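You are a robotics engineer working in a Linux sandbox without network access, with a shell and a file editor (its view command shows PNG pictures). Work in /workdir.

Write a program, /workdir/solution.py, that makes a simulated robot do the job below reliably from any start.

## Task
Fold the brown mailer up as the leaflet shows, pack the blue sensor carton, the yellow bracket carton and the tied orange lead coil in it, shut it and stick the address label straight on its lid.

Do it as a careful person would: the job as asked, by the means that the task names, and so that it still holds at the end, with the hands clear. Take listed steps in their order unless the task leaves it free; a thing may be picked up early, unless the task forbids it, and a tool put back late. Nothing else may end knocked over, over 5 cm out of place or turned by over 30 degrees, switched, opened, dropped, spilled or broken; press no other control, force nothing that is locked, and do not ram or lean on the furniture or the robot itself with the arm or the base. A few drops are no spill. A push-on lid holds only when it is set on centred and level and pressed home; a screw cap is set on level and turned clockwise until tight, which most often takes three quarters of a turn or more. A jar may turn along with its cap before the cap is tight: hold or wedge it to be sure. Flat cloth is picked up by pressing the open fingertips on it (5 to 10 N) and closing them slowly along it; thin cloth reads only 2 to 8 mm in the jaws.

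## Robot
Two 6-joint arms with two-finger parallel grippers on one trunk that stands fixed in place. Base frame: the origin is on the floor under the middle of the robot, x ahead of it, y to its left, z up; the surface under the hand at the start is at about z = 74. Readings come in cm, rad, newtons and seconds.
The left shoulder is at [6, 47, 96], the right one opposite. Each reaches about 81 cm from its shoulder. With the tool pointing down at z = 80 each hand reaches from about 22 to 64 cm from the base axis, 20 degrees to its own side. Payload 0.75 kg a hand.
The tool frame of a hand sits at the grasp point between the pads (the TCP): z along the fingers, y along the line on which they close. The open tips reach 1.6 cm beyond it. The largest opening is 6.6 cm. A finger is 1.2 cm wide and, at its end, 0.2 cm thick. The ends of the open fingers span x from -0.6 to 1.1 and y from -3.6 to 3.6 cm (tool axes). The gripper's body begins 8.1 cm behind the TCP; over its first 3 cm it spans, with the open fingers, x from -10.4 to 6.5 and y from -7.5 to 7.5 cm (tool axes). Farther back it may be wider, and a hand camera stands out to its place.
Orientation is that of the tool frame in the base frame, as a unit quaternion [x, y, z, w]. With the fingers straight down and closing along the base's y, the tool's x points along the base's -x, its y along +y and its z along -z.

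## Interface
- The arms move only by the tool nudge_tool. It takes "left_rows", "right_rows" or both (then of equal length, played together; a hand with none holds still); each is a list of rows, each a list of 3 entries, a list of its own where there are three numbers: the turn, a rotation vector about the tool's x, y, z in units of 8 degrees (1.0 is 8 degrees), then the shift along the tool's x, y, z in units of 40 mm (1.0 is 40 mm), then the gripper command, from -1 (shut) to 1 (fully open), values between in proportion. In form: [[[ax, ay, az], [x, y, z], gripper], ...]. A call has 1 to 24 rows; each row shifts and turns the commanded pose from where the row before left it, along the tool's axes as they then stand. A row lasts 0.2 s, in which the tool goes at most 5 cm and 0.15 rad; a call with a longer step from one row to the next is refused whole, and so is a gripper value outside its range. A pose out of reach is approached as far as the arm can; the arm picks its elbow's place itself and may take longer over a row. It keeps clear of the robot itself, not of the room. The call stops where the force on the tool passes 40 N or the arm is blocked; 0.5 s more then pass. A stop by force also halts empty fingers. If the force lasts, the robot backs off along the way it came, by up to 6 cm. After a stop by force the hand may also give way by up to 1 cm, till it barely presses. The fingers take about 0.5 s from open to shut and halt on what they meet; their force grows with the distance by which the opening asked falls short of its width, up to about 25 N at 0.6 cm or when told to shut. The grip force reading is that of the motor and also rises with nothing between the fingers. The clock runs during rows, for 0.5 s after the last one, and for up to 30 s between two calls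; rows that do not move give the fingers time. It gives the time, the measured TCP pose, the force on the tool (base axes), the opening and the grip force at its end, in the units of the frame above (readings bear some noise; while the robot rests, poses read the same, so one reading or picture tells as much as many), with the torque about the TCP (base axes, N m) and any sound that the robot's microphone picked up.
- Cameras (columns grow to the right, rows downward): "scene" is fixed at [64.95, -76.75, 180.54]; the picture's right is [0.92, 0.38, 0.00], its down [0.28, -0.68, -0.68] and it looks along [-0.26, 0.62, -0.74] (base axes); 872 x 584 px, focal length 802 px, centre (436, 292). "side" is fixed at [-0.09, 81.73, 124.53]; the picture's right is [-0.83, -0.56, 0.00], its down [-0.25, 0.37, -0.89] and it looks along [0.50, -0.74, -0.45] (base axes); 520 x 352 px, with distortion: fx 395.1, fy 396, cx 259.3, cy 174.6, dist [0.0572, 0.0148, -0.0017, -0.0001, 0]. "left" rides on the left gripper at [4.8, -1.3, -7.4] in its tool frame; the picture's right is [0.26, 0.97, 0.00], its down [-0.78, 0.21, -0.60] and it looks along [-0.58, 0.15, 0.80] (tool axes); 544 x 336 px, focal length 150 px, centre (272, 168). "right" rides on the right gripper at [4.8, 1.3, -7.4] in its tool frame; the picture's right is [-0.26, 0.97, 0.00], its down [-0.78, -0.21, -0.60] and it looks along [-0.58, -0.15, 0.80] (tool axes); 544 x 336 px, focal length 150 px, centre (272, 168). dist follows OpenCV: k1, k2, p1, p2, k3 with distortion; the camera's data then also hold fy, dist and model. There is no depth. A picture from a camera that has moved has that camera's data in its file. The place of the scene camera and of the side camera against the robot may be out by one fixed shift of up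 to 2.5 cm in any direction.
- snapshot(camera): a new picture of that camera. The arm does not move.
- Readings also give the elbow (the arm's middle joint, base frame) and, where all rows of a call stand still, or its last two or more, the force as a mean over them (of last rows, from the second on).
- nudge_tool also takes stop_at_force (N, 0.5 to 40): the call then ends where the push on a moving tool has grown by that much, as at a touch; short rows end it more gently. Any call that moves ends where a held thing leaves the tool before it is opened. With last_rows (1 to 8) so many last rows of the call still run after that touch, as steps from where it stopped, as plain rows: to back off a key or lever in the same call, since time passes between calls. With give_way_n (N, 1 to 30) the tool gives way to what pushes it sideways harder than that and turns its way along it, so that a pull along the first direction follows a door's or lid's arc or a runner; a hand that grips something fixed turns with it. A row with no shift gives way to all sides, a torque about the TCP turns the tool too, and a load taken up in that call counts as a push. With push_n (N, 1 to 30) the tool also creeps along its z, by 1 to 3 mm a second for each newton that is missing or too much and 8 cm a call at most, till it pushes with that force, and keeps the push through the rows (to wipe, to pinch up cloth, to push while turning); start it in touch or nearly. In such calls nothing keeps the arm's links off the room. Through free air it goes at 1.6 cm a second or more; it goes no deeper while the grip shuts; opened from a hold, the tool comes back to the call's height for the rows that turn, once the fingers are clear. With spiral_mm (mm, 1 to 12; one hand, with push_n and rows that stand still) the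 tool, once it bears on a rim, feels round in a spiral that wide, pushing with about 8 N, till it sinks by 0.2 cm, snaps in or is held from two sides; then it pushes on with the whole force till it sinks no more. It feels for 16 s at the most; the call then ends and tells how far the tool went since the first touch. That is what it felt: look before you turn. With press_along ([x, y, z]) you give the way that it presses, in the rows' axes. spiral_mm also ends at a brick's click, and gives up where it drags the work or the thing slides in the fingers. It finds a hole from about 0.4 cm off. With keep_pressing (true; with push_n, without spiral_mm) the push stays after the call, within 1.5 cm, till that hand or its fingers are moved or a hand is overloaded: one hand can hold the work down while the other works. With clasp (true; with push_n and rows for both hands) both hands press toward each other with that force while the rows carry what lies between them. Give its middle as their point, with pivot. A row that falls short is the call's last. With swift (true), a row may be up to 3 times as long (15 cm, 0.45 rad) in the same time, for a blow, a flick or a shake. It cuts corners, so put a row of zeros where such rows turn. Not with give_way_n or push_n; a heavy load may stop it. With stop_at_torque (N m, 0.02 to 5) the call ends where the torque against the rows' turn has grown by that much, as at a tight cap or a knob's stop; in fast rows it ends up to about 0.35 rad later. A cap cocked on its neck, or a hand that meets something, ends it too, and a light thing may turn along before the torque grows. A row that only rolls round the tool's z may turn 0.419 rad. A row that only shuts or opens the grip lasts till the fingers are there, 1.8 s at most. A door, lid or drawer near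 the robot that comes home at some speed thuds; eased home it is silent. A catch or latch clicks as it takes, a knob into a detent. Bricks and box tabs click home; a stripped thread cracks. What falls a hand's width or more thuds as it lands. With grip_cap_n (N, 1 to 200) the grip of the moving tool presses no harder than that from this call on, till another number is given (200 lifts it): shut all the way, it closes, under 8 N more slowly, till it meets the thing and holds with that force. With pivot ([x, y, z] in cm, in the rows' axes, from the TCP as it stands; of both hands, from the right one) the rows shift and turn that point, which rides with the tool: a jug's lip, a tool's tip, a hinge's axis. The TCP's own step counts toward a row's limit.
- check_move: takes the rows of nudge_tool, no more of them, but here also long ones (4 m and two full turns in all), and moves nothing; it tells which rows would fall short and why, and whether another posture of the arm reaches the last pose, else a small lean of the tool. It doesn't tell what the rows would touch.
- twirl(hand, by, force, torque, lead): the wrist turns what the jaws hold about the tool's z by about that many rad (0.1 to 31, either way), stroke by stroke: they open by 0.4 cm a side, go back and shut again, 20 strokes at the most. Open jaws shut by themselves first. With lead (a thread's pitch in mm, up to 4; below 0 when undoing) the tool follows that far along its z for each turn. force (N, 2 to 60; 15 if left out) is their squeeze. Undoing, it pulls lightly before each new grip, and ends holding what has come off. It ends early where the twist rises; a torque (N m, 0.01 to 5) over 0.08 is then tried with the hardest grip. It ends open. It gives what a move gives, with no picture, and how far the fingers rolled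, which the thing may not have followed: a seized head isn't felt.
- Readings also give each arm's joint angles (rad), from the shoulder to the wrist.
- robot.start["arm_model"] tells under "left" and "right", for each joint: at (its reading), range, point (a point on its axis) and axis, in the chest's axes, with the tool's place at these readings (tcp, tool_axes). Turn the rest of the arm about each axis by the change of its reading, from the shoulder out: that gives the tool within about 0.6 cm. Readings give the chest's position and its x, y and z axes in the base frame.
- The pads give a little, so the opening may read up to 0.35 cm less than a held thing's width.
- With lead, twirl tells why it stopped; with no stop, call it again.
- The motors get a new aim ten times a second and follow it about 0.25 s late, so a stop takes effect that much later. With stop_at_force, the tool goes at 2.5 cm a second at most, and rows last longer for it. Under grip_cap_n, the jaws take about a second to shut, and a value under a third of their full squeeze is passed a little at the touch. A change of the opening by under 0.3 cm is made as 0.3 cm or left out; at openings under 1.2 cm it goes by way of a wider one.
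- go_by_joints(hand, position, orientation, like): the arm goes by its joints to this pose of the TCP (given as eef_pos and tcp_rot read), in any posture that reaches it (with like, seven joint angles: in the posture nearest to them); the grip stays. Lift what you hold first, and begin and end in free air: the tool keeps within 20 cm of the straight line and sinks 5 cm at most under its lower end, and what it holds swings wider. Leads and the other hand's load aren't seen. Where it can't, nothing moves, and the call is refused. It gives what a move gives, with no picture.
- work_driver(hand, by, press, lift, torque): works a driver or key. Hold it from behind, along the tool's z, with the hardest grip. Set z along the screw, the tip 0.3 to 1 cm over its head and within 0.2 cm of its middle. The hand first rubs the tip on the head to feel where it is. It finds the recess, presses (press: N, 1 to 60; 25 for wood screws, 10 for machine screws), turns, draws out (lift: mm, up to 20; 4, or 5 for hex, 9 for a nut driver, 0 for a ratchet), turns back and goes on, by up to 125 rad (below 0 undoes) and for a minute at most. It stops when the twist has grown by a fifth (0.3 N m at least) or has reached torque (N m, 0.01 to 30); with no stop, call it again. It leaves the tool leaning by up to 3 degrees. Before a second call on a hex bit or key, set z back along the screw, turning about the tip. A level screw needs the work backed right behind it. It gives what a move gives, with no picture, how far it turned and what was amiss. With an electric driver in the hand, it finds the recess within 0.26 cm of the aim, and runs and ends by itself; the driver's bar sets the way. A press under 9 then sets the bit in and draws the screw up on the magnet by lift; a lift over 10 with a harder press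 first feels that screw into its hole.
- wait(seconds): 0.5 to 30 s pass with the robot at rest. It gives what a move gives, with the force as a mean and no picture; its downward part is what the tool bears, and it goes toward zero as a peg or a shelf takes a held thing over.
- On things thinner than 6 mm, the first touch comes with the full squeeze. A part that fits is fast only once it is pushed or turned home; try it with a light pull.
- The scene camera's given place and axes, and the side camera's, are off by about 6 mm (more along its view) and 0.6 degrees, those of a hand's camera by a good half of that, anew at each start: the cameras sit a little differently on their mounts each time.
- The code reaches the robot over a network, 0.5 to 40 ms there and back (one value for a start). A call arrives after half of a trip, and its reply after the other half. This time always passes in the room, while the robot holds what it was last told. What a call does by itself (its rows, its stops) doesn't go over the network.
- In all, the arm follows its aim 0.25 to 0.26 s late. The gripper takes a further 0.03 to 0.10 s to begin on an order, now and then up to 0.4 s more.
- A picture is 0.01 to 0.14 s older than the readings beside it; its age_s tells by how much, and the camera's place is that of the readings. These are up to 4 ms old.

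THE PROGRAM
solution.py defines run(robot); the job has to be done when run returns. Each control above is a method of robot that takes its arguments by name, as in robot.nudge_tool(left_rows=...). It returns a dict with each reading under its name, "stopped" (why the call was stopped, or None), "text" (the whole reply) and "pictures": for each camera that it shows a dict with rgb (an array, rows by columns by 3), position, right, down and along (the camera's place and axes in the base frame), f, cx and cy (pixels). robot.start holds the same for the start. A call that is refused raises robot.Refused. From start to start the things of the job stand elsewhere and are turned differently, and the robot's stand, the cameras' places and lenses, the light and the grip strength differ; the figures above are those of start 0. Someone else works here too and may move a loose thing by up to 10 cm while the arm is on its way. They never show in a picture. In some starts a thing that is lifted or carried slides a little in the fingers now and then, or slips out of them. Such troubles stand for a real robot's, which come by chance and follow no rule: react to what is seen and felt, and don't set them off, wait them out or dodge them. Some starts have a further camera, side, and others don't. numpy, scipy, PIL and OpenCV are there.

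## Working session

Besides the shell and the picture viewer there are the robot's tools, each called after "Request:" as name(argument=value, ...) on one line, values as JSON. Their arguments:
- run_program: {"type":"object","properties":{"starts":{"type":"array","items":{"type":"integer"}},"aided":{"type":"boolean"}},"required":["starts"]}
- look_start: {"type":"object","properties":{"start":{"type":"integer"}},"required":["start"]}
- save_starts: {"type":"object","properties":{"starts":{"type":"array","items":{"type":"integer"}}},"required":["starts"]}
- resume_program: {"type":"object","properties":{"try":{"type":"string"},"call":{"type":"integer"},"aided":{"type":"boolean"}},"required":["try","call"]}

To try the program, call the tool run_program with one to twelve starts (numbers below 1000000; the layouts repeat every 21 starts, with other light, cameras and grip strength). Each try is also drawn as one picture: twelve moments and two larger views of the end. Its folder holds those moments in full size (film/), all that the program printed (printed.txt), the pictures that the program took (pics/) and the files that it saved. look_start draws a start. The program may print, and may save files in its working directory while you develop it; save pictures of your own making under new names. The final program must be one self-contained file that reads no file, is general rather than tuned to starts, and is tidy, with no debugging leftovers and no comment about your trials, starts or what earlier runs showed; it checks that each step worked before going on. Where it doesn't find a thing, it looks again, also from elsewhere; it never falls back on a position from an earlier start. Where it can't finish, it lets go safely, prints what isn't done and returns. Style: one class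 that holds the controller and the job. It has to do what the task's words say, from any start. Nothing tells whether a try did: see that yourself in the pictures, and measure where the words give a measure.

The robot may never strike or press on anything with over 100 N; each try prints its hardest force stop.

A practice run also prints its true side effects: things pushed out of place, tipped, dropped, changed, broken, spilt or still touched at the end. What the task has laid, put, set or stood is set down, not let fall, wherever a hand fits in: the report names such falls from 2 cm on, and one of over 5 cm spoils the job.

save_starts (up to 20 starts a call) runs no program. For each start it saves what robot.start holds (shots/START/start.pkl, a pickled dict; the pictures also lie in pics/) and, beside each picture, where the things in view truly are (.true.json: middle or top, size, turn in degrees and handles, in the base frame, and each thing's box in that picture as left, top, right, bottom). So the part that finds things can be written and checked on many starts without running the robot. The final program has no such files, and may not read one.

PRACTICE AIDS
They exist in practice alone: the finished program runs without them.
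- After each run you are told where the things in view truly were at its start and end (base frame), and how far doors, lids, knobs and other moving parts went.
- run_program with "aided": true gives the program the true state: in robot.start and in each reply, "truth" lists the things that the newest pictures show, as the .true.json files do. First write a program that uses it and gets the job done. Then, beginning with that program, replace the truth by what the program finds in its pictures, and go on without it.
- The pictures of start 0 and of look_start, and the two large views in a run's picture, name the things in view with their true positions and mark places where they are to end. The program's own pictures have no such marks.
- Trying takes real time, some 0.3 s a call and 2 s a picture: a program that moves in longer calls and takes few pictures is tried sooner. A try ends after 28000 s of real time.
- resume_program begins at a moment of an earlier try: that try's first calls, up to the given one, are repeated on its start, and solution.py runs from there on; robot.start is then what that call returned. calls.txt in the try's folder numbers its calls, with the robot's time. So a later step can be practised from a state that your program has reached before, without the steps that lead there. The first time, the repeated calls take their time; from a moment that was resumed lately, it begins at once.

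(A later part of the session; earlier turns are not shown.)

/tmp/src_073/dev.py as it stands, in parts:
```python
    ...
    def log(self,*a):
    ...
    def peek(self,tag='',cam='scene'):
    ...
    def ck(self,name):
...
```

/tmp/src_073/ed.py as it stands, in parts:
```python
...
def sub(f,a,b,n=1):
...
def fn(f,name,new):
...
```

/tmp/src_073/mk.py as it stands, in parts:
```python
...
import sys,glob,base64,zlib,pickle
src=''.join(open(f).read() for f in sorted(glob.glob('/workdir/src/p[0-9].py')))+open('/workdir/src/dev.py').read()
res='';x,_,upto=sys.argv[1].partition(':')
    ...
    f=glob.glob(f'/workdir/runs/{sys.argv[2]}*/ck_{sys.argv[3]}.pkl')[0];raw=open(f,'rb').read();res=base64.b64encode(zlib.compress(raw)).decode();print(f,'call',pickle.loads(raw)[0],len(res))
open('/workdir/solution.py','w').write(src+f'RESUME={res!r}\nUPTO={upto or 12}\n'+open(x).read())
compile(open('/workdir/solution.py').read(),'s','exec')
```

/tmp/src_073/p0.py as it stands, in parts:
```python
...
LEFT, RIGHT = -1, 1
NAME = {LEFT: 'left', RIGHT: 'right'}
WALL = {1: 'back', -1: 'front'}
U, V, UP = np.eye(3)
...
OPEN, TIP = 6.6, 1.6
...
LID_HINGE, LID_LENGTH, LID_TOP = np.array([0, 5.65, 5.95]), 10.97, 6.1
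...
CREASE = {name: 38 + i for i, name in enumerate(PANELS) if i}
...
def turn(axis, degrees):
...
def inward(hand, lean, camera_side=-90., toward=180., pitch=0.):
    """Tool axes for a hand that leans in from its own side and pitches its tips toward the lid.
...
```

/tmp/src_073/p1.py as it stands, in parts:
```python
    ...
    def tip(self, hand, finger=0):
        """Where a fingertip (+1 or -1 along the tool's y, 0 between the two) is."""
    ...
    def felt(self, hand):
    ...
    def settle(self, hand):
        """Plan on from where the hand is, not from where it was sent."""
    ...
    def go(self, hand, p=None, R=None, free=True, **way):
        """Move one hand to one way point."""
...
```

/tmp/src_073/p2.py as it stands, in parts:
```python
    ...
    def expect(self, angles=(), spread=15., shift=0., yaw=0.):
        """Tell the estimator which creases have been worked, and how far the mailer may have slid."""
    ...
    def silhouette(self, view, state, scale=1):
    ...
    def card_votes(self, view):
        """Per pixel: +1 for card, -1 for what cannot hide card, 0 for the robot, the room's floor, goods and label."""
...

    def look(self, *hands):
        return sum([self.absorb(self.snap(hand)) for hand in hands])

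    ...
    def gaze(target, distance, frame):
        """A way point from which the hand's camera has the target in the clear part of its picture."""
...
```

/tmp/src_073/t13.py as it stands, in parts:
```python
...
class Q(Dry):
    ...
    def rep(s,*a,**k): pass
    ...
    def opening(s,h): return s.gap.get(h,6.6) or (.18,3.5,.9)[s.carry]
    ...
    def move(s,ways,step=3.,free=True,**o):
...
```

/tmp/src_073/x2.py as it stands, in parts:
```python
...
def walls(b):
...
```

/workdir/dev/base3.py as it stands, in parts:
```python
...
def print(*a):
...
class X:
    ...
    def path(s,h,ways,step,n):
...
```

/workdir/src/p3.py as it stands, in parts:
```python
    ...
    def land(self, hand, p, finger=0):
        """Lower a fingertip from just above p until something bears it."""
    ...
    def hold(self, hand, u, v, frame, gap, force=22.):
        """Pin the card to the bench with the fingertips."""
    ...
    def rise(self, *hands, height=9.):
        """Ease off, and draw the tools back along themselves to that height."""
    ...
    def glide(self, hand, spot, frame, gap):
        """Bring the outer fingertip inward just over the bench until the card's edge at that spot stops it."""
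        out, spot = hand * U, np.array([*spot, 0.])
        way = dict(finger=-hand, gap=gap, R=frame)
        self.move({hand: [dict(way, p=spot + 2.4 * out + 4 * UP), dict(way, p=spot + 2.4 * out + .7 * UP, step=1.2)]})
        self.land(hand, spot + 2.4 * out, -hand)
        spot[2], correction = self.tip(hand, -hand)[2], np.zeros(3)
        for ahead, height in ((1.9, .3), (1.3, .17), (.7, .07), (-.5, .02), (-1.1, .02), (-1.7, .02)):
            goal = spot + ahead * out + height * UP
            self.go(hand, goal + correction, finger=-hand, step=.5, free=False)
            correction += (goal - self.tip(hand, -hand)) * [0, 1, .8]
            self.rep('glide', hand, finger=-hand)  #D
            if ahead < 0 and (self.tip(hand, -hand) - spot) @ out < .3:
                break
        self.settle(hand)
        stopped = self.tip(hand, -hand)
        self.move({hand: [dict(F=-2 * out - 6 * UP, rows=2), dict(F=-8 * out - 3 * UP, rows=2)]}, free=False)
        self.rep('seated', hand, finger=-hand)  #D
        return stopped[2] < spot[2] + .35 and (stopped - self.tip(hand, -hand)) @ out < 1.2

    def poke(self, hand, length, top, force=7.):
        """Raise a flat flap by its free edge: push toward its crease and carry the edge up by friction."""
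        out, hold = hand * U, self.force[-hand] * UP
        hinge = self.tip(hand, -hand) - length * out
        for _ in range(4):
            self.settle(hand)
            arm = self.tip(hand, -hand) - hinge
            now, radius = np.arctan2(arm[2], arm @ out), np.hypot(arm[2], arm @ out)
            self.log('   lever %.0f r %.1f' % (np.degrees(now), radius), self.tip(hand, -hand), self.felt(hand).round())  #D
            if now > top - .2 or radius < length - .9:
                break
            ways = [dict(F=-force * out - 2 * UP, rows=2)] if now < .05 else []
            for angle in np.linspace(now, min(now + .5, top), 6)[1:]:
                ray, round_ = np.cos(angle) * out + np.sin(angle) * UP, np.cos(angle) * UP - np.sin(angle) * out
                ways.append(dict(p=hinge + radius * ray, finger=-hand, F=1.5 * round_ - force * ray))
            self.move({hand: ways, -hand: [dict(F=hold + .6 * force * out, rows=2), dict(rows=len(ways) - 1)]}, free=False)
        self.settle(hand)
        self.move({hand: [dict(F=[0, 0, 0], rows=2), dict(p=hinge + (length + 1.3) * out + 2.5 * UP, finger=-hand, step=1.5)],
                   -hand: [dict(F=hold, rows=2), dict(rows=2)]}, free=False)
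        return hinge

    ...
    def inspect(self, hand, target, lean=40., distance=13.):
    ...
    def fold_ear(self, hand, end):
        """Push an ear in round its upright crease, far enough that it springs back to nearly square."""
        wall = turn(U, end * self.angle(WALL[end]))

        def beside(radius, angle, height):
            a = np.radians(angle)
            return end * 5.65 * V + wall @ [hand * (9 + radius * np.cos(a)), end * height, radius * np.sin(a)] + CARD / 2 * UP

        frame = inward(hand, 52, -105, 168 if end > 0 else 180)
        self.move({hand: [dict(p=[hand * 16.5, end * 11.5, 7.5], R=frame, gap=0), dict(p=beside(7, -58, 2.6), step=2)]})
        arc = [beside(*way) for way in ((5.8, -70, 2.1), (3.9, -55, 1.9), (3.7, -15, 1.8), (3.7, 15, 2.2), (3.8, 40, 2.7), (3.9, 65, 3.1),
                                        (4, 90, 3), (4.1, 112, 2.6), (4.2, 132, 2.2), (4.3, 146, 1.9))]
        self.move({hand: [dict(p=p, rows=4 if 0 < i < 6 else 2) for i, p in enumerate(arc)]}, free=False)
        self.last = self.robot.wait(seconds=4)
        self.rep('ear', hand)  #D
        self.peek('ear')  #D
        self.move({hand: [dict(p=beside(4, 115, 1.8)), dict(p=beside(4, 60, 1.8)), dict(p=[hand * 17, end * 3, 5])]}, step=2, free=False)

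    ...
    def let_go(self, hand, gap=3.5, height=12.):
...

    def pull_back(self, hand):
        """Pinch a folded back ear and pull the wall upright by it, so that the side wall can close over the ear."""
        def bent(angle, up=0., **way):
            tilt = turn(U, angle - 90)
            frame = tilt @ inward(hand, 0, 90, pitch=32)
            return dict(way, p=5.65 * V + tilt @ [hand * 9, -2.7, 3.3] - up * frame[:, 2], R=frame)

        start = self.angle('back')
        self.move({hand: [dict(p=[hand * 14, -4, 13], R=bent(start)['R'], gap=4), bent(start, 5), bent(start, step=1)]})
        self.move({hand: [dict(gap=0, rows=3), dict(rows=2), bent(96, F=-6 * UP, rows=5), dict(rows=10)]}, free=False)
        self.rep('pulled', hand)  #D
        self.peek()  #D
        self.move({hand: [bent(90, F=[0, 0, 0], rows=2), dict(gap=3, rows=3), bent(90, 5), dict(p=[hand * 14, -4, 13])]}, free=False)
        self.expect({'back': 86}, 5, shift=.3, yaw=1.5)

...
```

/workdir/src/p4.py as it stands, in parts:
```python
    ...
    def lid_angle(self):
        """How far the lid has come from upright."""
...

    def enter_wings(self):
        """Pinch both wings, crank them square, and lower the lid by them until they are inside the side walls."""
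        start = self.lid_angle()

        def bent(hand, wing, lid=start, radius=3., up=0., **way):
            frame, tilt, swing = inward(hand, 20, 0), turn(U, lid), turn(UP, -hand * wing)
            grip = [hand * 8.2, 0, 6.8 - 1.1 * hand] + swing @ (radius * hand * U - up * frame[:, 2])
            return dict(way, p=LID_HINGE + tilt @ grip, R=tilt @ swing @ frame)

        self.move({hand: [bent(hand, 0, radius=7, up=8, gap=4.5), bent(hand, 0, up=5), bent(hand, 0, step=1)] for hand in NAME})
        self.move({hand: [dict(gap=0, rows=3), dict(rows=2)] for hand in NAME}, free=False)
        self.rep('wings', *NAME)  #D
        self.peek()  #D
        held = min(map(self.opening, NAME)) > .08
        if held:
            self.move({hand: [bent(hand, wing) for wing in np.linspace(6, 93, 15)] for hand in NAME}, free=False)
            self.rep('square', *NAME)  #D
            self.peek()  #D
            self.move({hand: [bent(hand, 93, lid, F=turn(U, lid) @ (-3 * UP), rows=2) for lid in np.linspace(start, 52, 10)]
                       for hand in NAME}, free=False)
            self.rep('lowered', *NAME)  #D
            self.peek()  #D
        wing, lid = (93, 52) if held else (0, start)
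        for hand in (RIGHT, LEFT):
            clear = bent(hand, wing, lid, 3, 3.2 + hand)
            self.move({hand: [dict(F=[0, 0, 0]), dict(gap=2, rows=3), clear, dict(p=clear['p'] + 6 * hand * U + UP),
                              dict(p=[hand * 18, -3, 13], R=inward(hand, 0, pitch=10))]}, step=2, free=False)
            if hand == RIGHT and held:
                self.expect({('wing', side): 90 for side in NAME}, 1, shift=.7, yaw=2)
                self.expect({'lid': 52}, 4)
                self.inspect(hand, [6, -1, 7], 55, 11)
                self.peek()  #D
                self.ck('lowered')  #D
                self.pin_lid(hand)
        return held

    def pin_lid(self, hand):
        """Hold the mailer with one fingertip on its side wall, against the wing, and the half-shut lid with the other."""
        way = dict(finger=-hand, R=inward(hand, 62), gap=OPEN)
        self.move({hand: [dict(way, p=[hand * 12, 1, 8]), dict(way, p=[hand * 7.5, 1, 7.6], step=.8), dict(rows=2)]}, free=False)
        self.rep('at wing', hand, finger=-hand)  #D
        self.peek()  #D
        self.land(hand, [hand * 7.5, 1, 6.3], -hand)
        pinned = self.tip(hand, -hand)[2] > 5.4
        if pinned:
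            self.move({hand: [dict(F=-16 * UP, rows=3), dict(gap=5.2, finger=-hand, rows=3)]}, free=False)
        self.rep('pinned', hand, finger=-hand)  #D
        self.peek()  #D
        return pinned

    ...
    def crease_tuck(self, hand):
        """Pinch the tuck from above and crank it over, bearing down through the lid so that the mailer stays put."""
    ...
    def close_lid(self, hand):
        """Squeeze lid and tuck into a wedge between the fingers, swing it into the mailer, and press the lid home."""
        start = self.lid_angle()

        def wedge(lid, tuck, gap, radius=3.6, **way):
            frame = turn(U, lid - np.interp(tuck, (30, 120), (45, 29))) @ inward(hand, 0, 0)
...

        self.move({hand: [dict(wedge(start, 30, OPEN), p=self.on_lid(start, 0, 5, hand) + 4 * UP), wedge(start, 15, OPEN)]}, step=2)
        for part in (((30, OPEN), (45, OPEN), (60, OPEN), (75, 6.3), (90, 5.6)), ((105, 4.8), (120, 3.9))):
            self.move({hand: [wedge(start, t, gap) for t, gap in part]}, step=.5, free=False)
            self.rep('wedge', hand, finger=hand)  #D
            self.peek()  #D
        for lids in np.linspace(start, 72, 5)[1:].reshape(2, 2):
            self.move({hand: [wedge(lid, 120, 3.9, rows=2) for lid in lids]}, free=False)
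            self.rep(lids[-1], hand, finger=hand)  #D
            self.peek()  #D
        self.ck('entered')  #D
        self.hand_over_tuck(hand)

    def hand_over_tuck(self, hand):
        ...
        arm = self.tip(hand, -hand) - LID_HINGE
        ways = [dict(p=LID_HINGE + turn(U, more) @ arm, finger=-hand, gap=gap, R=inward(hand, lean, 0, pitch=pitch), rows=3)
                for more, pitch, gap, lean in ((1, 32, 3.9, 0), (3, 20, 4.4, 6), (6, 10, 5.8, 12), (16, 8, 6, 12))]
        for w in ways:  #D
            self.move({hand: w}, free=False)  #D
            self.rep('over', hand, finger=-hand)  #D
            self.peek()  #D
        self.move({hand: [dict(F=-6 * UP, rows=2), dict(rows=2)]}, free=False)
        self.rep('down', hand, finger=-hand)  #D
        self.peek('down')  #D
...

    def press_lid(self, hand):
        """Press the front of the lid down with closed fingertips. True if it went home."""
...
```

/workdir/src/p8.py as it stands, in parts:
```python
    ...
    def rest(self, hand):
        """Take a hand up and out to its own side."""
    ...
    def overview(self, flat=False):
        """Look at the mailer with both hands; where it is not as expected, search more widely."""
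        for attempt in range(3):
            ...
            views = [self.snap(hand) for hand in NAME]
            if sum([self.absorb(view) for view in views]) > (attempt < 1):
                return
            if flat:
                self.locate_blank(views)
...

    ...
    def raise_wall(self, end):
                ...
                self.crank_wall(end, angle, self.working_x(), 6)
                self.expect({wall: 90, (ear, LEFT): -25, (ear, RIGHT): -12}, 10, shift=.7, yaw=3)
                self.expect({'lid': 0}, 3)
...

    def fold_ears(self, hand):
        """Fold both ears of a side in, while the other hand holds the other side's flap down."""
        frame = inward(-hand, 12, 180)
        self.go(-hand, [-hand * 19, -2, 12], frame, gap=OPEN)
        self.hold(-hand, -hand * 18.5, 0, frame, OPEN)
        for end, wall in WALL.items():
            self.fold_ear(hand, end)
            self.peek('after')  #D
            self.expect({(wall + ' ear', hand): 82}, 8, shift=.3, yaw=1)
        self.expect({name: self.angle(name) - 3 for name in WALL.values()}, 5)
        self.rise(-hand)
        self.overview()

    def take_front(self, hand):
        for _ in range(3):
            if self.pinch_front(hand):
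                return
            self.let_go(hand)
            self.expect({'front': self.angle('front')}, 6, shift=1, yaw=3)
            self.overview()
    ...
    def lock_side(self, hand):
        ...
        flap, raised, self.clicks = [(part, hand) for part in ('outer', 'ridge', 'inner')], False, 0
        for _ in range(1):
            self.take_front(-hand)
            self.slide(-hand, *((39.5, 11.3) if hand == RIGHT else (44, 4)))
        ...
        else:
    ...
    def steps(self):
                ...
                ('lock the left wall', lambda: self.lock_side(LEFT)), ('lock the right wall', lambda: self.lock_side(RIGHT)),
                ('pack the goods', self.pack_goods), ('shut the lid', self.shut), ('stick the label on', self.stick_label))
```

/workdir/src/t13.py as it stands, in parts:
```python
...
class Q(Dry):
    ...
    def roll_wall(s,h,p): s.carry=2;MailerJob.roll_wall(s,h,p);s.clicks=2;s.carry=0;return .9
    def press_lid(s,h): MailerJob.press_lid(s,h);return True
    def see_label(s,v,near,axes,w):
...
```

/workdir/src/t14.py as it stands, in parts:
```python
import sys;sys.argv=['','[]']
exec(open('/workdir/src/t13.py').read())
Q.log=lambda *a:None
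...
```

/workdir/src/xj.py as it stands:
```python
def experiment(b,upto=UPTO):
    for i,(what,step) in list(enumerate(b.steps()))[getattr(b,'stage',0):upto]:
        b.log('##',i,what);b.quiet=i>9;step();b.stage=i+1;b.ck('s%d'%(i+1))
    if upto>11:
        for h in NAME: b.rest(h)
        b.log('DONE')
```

```bash
cd /workdir/src; python3 - <<'E'
from ed import *
# glide: do not push on against a firm stop
sub('p3.py',"if ahead < 0 and (self.tip(hand, -hand) - spot) @ out < .3:","if ahead < 0 and ((self.tip(hand, -hand) - spot) @ out < .3 or np.linalg.norm(self.felt(hand)) > 24):")
fn('p3.py','pull_back','')
sub('p4.py','''        ways = [dict(p=LID_HINGE + turn(U, more) @ arm, finger=-hand, gap=gap, R=inward(hand, lean, 0, pitch=pitch), rows=3)
                for more, pitch, gap, lean in ((1, 32, 3.9, 0), (3, 20, 4.4, 6), (6, 10, 5.8, 12), (16, 8, 6, 12))]
        for w in ways:  #D
            self.move({hand: w}, free=False)  #D
            self.rep('over', hand, finger=-hand)  #D
            self.peek()  #D
        self.move({hand: [dict(F=-6 * UP, rows=2), dict(rows=2)]}, free=False)
''','''        ways = [dict(p=LID_HINGE + turn(U, more) @ arm, finger=-hand, gap=gap, R=inward(hand, lean, 0, pitch=pitch), F=-2 * UP, rows=3)
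                for more, pitch, gap, lean in ((2, 30, 3.9, 0), (4, 14, 4.2, 6), (8, 8, 5.7, 12), (19, 8, 6, 12))]
        self.move({hand: ways + [dict(F=-6 * UP, rows=2), dict(rows=2)]}, free=False)
''')
fn('p4.py','enter_wings','''
    def enter_wings(self):
        """Pinch both wings, crank them square, and lower the lid by them until they are inside the side walls."""
        start, spread = self.lid_angle(), {hand: self.angle(('wing', hand)) for hand in NAME}

        def bent(hand, wing, lid=start, radius=3., up=0., **way):
            frame, tilt, swing = inward(hand, 20, 0), turn(U, lid), turn(UP, -hand * wing)
            grip = [hand * 8.2, 0, 6.8 - 1.1 * hand] + swing @ (radius * hand * U - up * frame[:, 2])
            return dict(way, p=LID_HINGE + tilt @ grip, R=tilt @ swing @ frame)

        self.move({hand: [bent(hand, wing, radius=7, up=8, gap=4.5), bent(hand, wing, up=5), bent(hand, wing, step=1)]
                   for hand, wing in spread.items()})
        self.move({hand: [dict(gap=0, rows=3), dict(rows=2)] for hand in NAME}, free=False)
        self.rep('wings', *NAME)  #D
        held = min(map(self.opening, NAME)) > .08
        if held:
            self.move({hand: [bent(hand, angle) for angle in np.linspace(wing, 93, 16)[1:]] for hand, wing in spread.items()}, free=False)
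            self.peek('square')  #D
            self.move({hand: [bent(hand, 93, lid, F=turn(U, lid) @ (-3 * UP), rows=2) for lid in np.linspace(start, 52, 10)]
                       for hand in NAME}, free=False)
            self.rep('lowered', *NAME)  #D
        for hand in (RIGHT, LEFT):
            clear = bent(hand, *((93, 52) if held else (spread[hand], start)), 3, 3.2 + hand)
            self.move({hand: [dict(F=[0, 0, 0]), dict(gap=2, rows=3), clear, dict(p=clear['p'] + 6 * hand * U + UP),
                              dict(p=[hand * 18, -3, 13], R=inward(hand, 0, pitch=10))]}, step=2, free=False)
            if hand == RIGHT and held:
                self.expect({('wing', side): 90 for side in NAME}, 1, shift=.7, yaw=2)
                self.expect({'lid': 50, 'tuck': 36}, 4)
                self.pin_lid(hand)
        return held
''')
fn('p4.py','pin_lid','''
    def pin_lid(self, hand):
        """Hold the mailer with one fingertip on its side wall, against the wing, and the half-shut lid with the other."""
        self.inspect(hand, [hand * 6, -1, 7], 55, 11)
        self.ck('lowered')  #D
        way = dict(finger=-hand, R=inward(hand, 62), gap=OPEN)
        self.move({hand: [dict(way, p=[hand * 12, 1, 8]), dict(way, p=[hand * 7.5, 1, 7.6], step=.8), dict(rows=2)]}, free=False)
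        self.land(hand, [hand * 7.5, 1, 6.3], -hand)
        if self.tip(hand, -hand)[2] > 5.4:
            self.move({hand: [dict(F=-16 * UP, rows=3), dict(gap=5.2, finger=-hand, rows=3)]}, free=False)
        self.rep('pinned', hand, finger=-hand)  #D
        self.peek()  #D
''')
sub('p4.py','''        for part in (((30, OPEN), (45, OPEN), (60, OPEN), (75, 6.3), (90, 5.6)), ((105, 4.8), (120, 3.9))):
            self.move({hand: [wedge(start, t, gap) for t, gap in part]}, step=.5, free=False)
            self.rep('wedge', hand, finger=hand)  #D
            self.peek()  #D
        for lids in np.linspace(start, 72, 5)[1:].reshape(2, 2):
            self.move({hand: [wedge(lid, 120, 3.9, rows=2) for lid in lids]}, free=False)
            self.rep(lids[-1], hand, finger=hand)  #D
            self.peek()  #D
''','''        self.move({hand: [wedge(start, tuck, gap) for tuck, gap in zip(range(30, 121, 15), (OPEN, OPEN, OPEN, 6.3, 5.6, 4.8, 3.9))]},
                  step=.5, free=False)
        self.move({hand: [wedge(lid, 120, 3.9, rows=3) for lid in np.linspace(start, 72, 5)[1:]]}, free=False)
        self.rep('wedge', hand, finger=hand)  #D
        self.peek()  #D
''')
sub('p4.py',"swing it into the mailer, and press the lid home.","and swing it into the mailer.")
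fn('p8.py','shut','''
    def view_lid(self, angles, spread, hands=(LEFT,)):
        """Look at the lid, expecting its creases to stand near these angles."""
        self.expect(angles, spread, shift=.8, yaw=3)
        self.move({hand: self.gaze([hand * 5, -2, 7], 14, inward(hand, 42)) for hand in hands})
        self.look(*hands)

    def fold_tuck(self):
        for _ in range(3):
            self.view_lid({'lid': 0}, 2, NAME)
            if self.crease_tuck(LEFT):
                self.expect({'tuck': 46}, 6, shift=.5, yaw=1)
                self.go(LEFT, [-16, 0, 24], inward(LEFT, 25, 0))
                return
        raise RuntimeError('the tuck could not be gripped')

    def shut(self):
        """Put the wings in, and shut the lid with the tuck inside the front wall."""
        for _ in range(5):
            if self.lid_angle() > 40:
                self.pin_lid(RIGHT)
            elif not self.enter_wings():
                self.view_lid({name: self.angle(name) for name in ('lid', ('wing', LEFT), ('wing', RIGHT))}, 6, NAME)
                continue
            self.view_lid({name: self.angle(name) for name in ('lid', 'tuck')}, 5)
            self.ck('wings')  #D
            self.close_lid(LEFT)
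            self.go(RIGHT, [20, -3, 16], inward(RIGHT, 20))
            self.view_lid({'lid': 70, 'tuck': 85}, 15, NAME)
            self.peek()  #D
            if self.lid_angle() > 66 and self.press_lid(LEFT):
                self.expect({'tuck': 89}, 1)
                self.view_lid({'lid': 91}, 3)
                if self.lid_angle() > 83:
                    return
            if self.lid_angle() < 40:
                self.view_lid({('wing', hand): 55 for hand in NAME}, 10, NAME)
        raise RuntimeError('the lid is not shut')
''')
sub('p8.py',"('pack the goods', self.pack_goods), ('shut the lid', self.shut), ('stick the label on', self.stick_label))",
"""('pack the goods', self.pack_goods), ('crease the tuck', self.fold_tuck), ('shut the lid', self.shut),
                ('stick the label on', self.stick_label))

    def withdraw(self, hand):
        \"\"\"Set down what a hand still carries, let go, and take the hand clear.\"\"\"
        self.settle(hand)
        if not self.gap[hand] and self.opening(hand) > 1:
            self.go(hand, self.tip(hand) * [1, 1, 0] + UP, step=.6, free=False)
        self.let_go(hand, min(self.opening(hand) + 2, OPEN))
        self.rest(hand)

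    def run(self):
        left = list(self.steps())
        try:
            while left:
                left[0][1]()
                del left[0]
            print('The mailer is folded, packed, shut and labelled.')
        except (RuntimeError, self.robot.Refused) as trouble:
            print(f'Stopped: {trouble}. Not done:', ', '.join(what for what, _ in left))
        for hand in NAME:
            try:
                self.withdraw(hand)
            except (RuntimeError, self.robot.Refused) as trouble:
                print(f'The {NAME[hand]} hand stays where it is: {trouble}.')""")
fn('p8.py','fold_ears','''
    def fold_ears(self, hand):
        """Fold both ears of a side in, while the other hand holds the other side's flap down."""
        frame, ends = inward(-hand, 12, 180), list(WALL)
        for _ in range(3):
            self.go(-hand, [-hand * 19, -2, 12], frame, gap=OPEN)
            self.hold(-hand, -hand * 18.5, 0, frame, OPEN)
            for end in ends:
                self.fold_ear(hand, end)
                self.expect({(WALL[end] + ' ear', hand): 86}, 5, shift=.3, yaw=1)
            self.expect({name: self.angle(name) - 3 for name in WALL.values()}, 5)
            self.rise(-hand)
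            views = self.overview()
            ends = [end for end in WALL if self.sticks_out((WALL[end] + ' ear', hand), views)]
            self.log('ears out', ends)  #D
            if not ends:
                return
        raise RuntimeError(f'a {NAME[hand]} ear does not stay in')
''')
sub('p8.py',"> (attempt < 1):\n                return\n","> (attempt < 1):\n                return views\n")
sub('p8.py','"""Look at the mailer with both hands; where it is not as expected, search more widely."""','"""Look at the mailer with both hands; where it is not as expected, search more widely. The views."""')
sub('p8.py',"for _ in range(1):\n            self.take_front","for _ in range(4):\n            self.take_front")
sub('p2.py','''    def look(self, *hands):''','''    def sticks_out(self, ear, views):
        """Whether these views show card where an ear would be that is not folded in."""
        votes, merits = [self.card_votes(view) for view in views], []
        for angle in (86, 20, 0, -15, -30, -45):
            state = self.state.copy()
            state[CREASE[ear]] = np.radians(angle)
            merits.append(sum(vote[self.silhouette(view, state) > 0].sum() for view, vote in zip(views, votes)))
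        return max(merits) > merits[0] + 150

    def look(self, *hands):''')
sub('p3.py',"        self.rep('ear', hand)  #D\n","")
sub('p8.py',"self.expect({wall: 90, (ear, LEFT): -25, (ear, RIGHT): -12}, 10,","self.expect({wall: 90, (ear, LEFT): -12 - 8 * end, (ear, RIGHT): -30 - 12 * end}, 8,")
sub('xj.py',"b.quiet=i>9","b.quiet=i>9")
sub('xj.py',"if upto>11:\n        for h in NAME: b.rest(h)","if upto>12:\n        for h in NAME: b.withdraw(h)")
sub('mk.py',"upto or 12","upto or 13")
E
sed -i "s/def pin_lid_unused//" t13.py
python3 - <<'E'
import sys;sys.path.insert(0,'/workdir/src')
from ed import *
sub('/workdir/src/t13.py',"    def press_lid(s,h)","    def sticks_out(s,*a): return False\n    def press_lid(s,h)")
E
python3 mk.py xj.py; python3 t13.py "range(21)"
```

```text
0 21.0 62 o[42 48] drag drag drag b[40  8] y[41  3] o[39 -2] (55, 0)
1 19.5 64 b[41 48] o[55 48] y[48 56] drag b[40  8] y[41  3] o[39 -2] (55, 15)
2 17.5 64 y[38 49] b[41 59] o[33 66] drag b[40  8] y[41  3] o[39 -2] (37, 0)
3 21.5 63 b[44 48] y[33 48] o[48 58] drag drag b[40  8] y[41  3] o[39 -2] (43, 8)
4 19.5 66 o[42 48] b[33 54] y[49 56] drag drag b[40  8] y[41  3] o[39 -2] (31, 15)
5 26.5 72 y[44 48] o[34 48] drag drag b[40  8] y[41  3] o[39 -2] (55, 15)
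6 19.0 68 o[36 48] b[42 56] y[33 60] drag b[40  8] y[41  3] o[39 -2] (43, 15)
7 22.5 68 b[45 48] y[34 48] o[47 58] drag b[40  8] y[41  3] o[39 -2] (55, 0)
8 27.5 72 b[36 48] y[40 58] o[46 48] drag drag drag b[40  8] y[41  3] o[39 -2] (55, 8)
9 21.5 64 o[33 48] y[44 48] b[38 57] drag b[40  8] y[41  3] o[39 -2] (55, 0)
10 20.0 66 y[42 48] o[33 54] drag drag drag b[40  8] y[41  3] o[39 -2] (28, -8)
11 22.0 73 y[35 48] o[44 52] drag drag b[40  8] y[41  3] o[39 -2] (55, 0)
12 27.0 76 b[36 48] y[46 52] o[37 59] drag b[40  8] y[41  3] o[39 -2] (55, 8)
13 17.5 63 y[35 48] b[43 55] drag b[40  8] y[41  3] o[39 -2] (55, -8)
14 18.4 68 o[40 48] y[44 58] drag b[40  8] y[41  3] o[39 -2] (55, 15)
15 18.5 59 b[33 48] y[54 48] drag b[40  8] y[41  3] o[39 -2] (46, 0)
16 21.5 71 o[40 48] y[33 56] b[42 62] drag drag b[40  8] y[41  3] o[39 -2] (55, 0)
17 22.5 67 y[45 48] o[34 48] drag b[40  8] y[41  3] o[39 -2] (55, 8)
18 20.0 67 o[44 48] y[33 48] b[38 57] drag drag b[40  8] y[41  3] o[39 -2] (55, -8)
19 28.0 73 b[40 48] y[43 58] o[34 55] drag drag drag b[40  8] y[41  3] o[39 -2] (55, 0)
20 22.8 66 b[36 48] y[46 48] drag b[40  8] y[41  3] o[39 -2] (34, 8)
```

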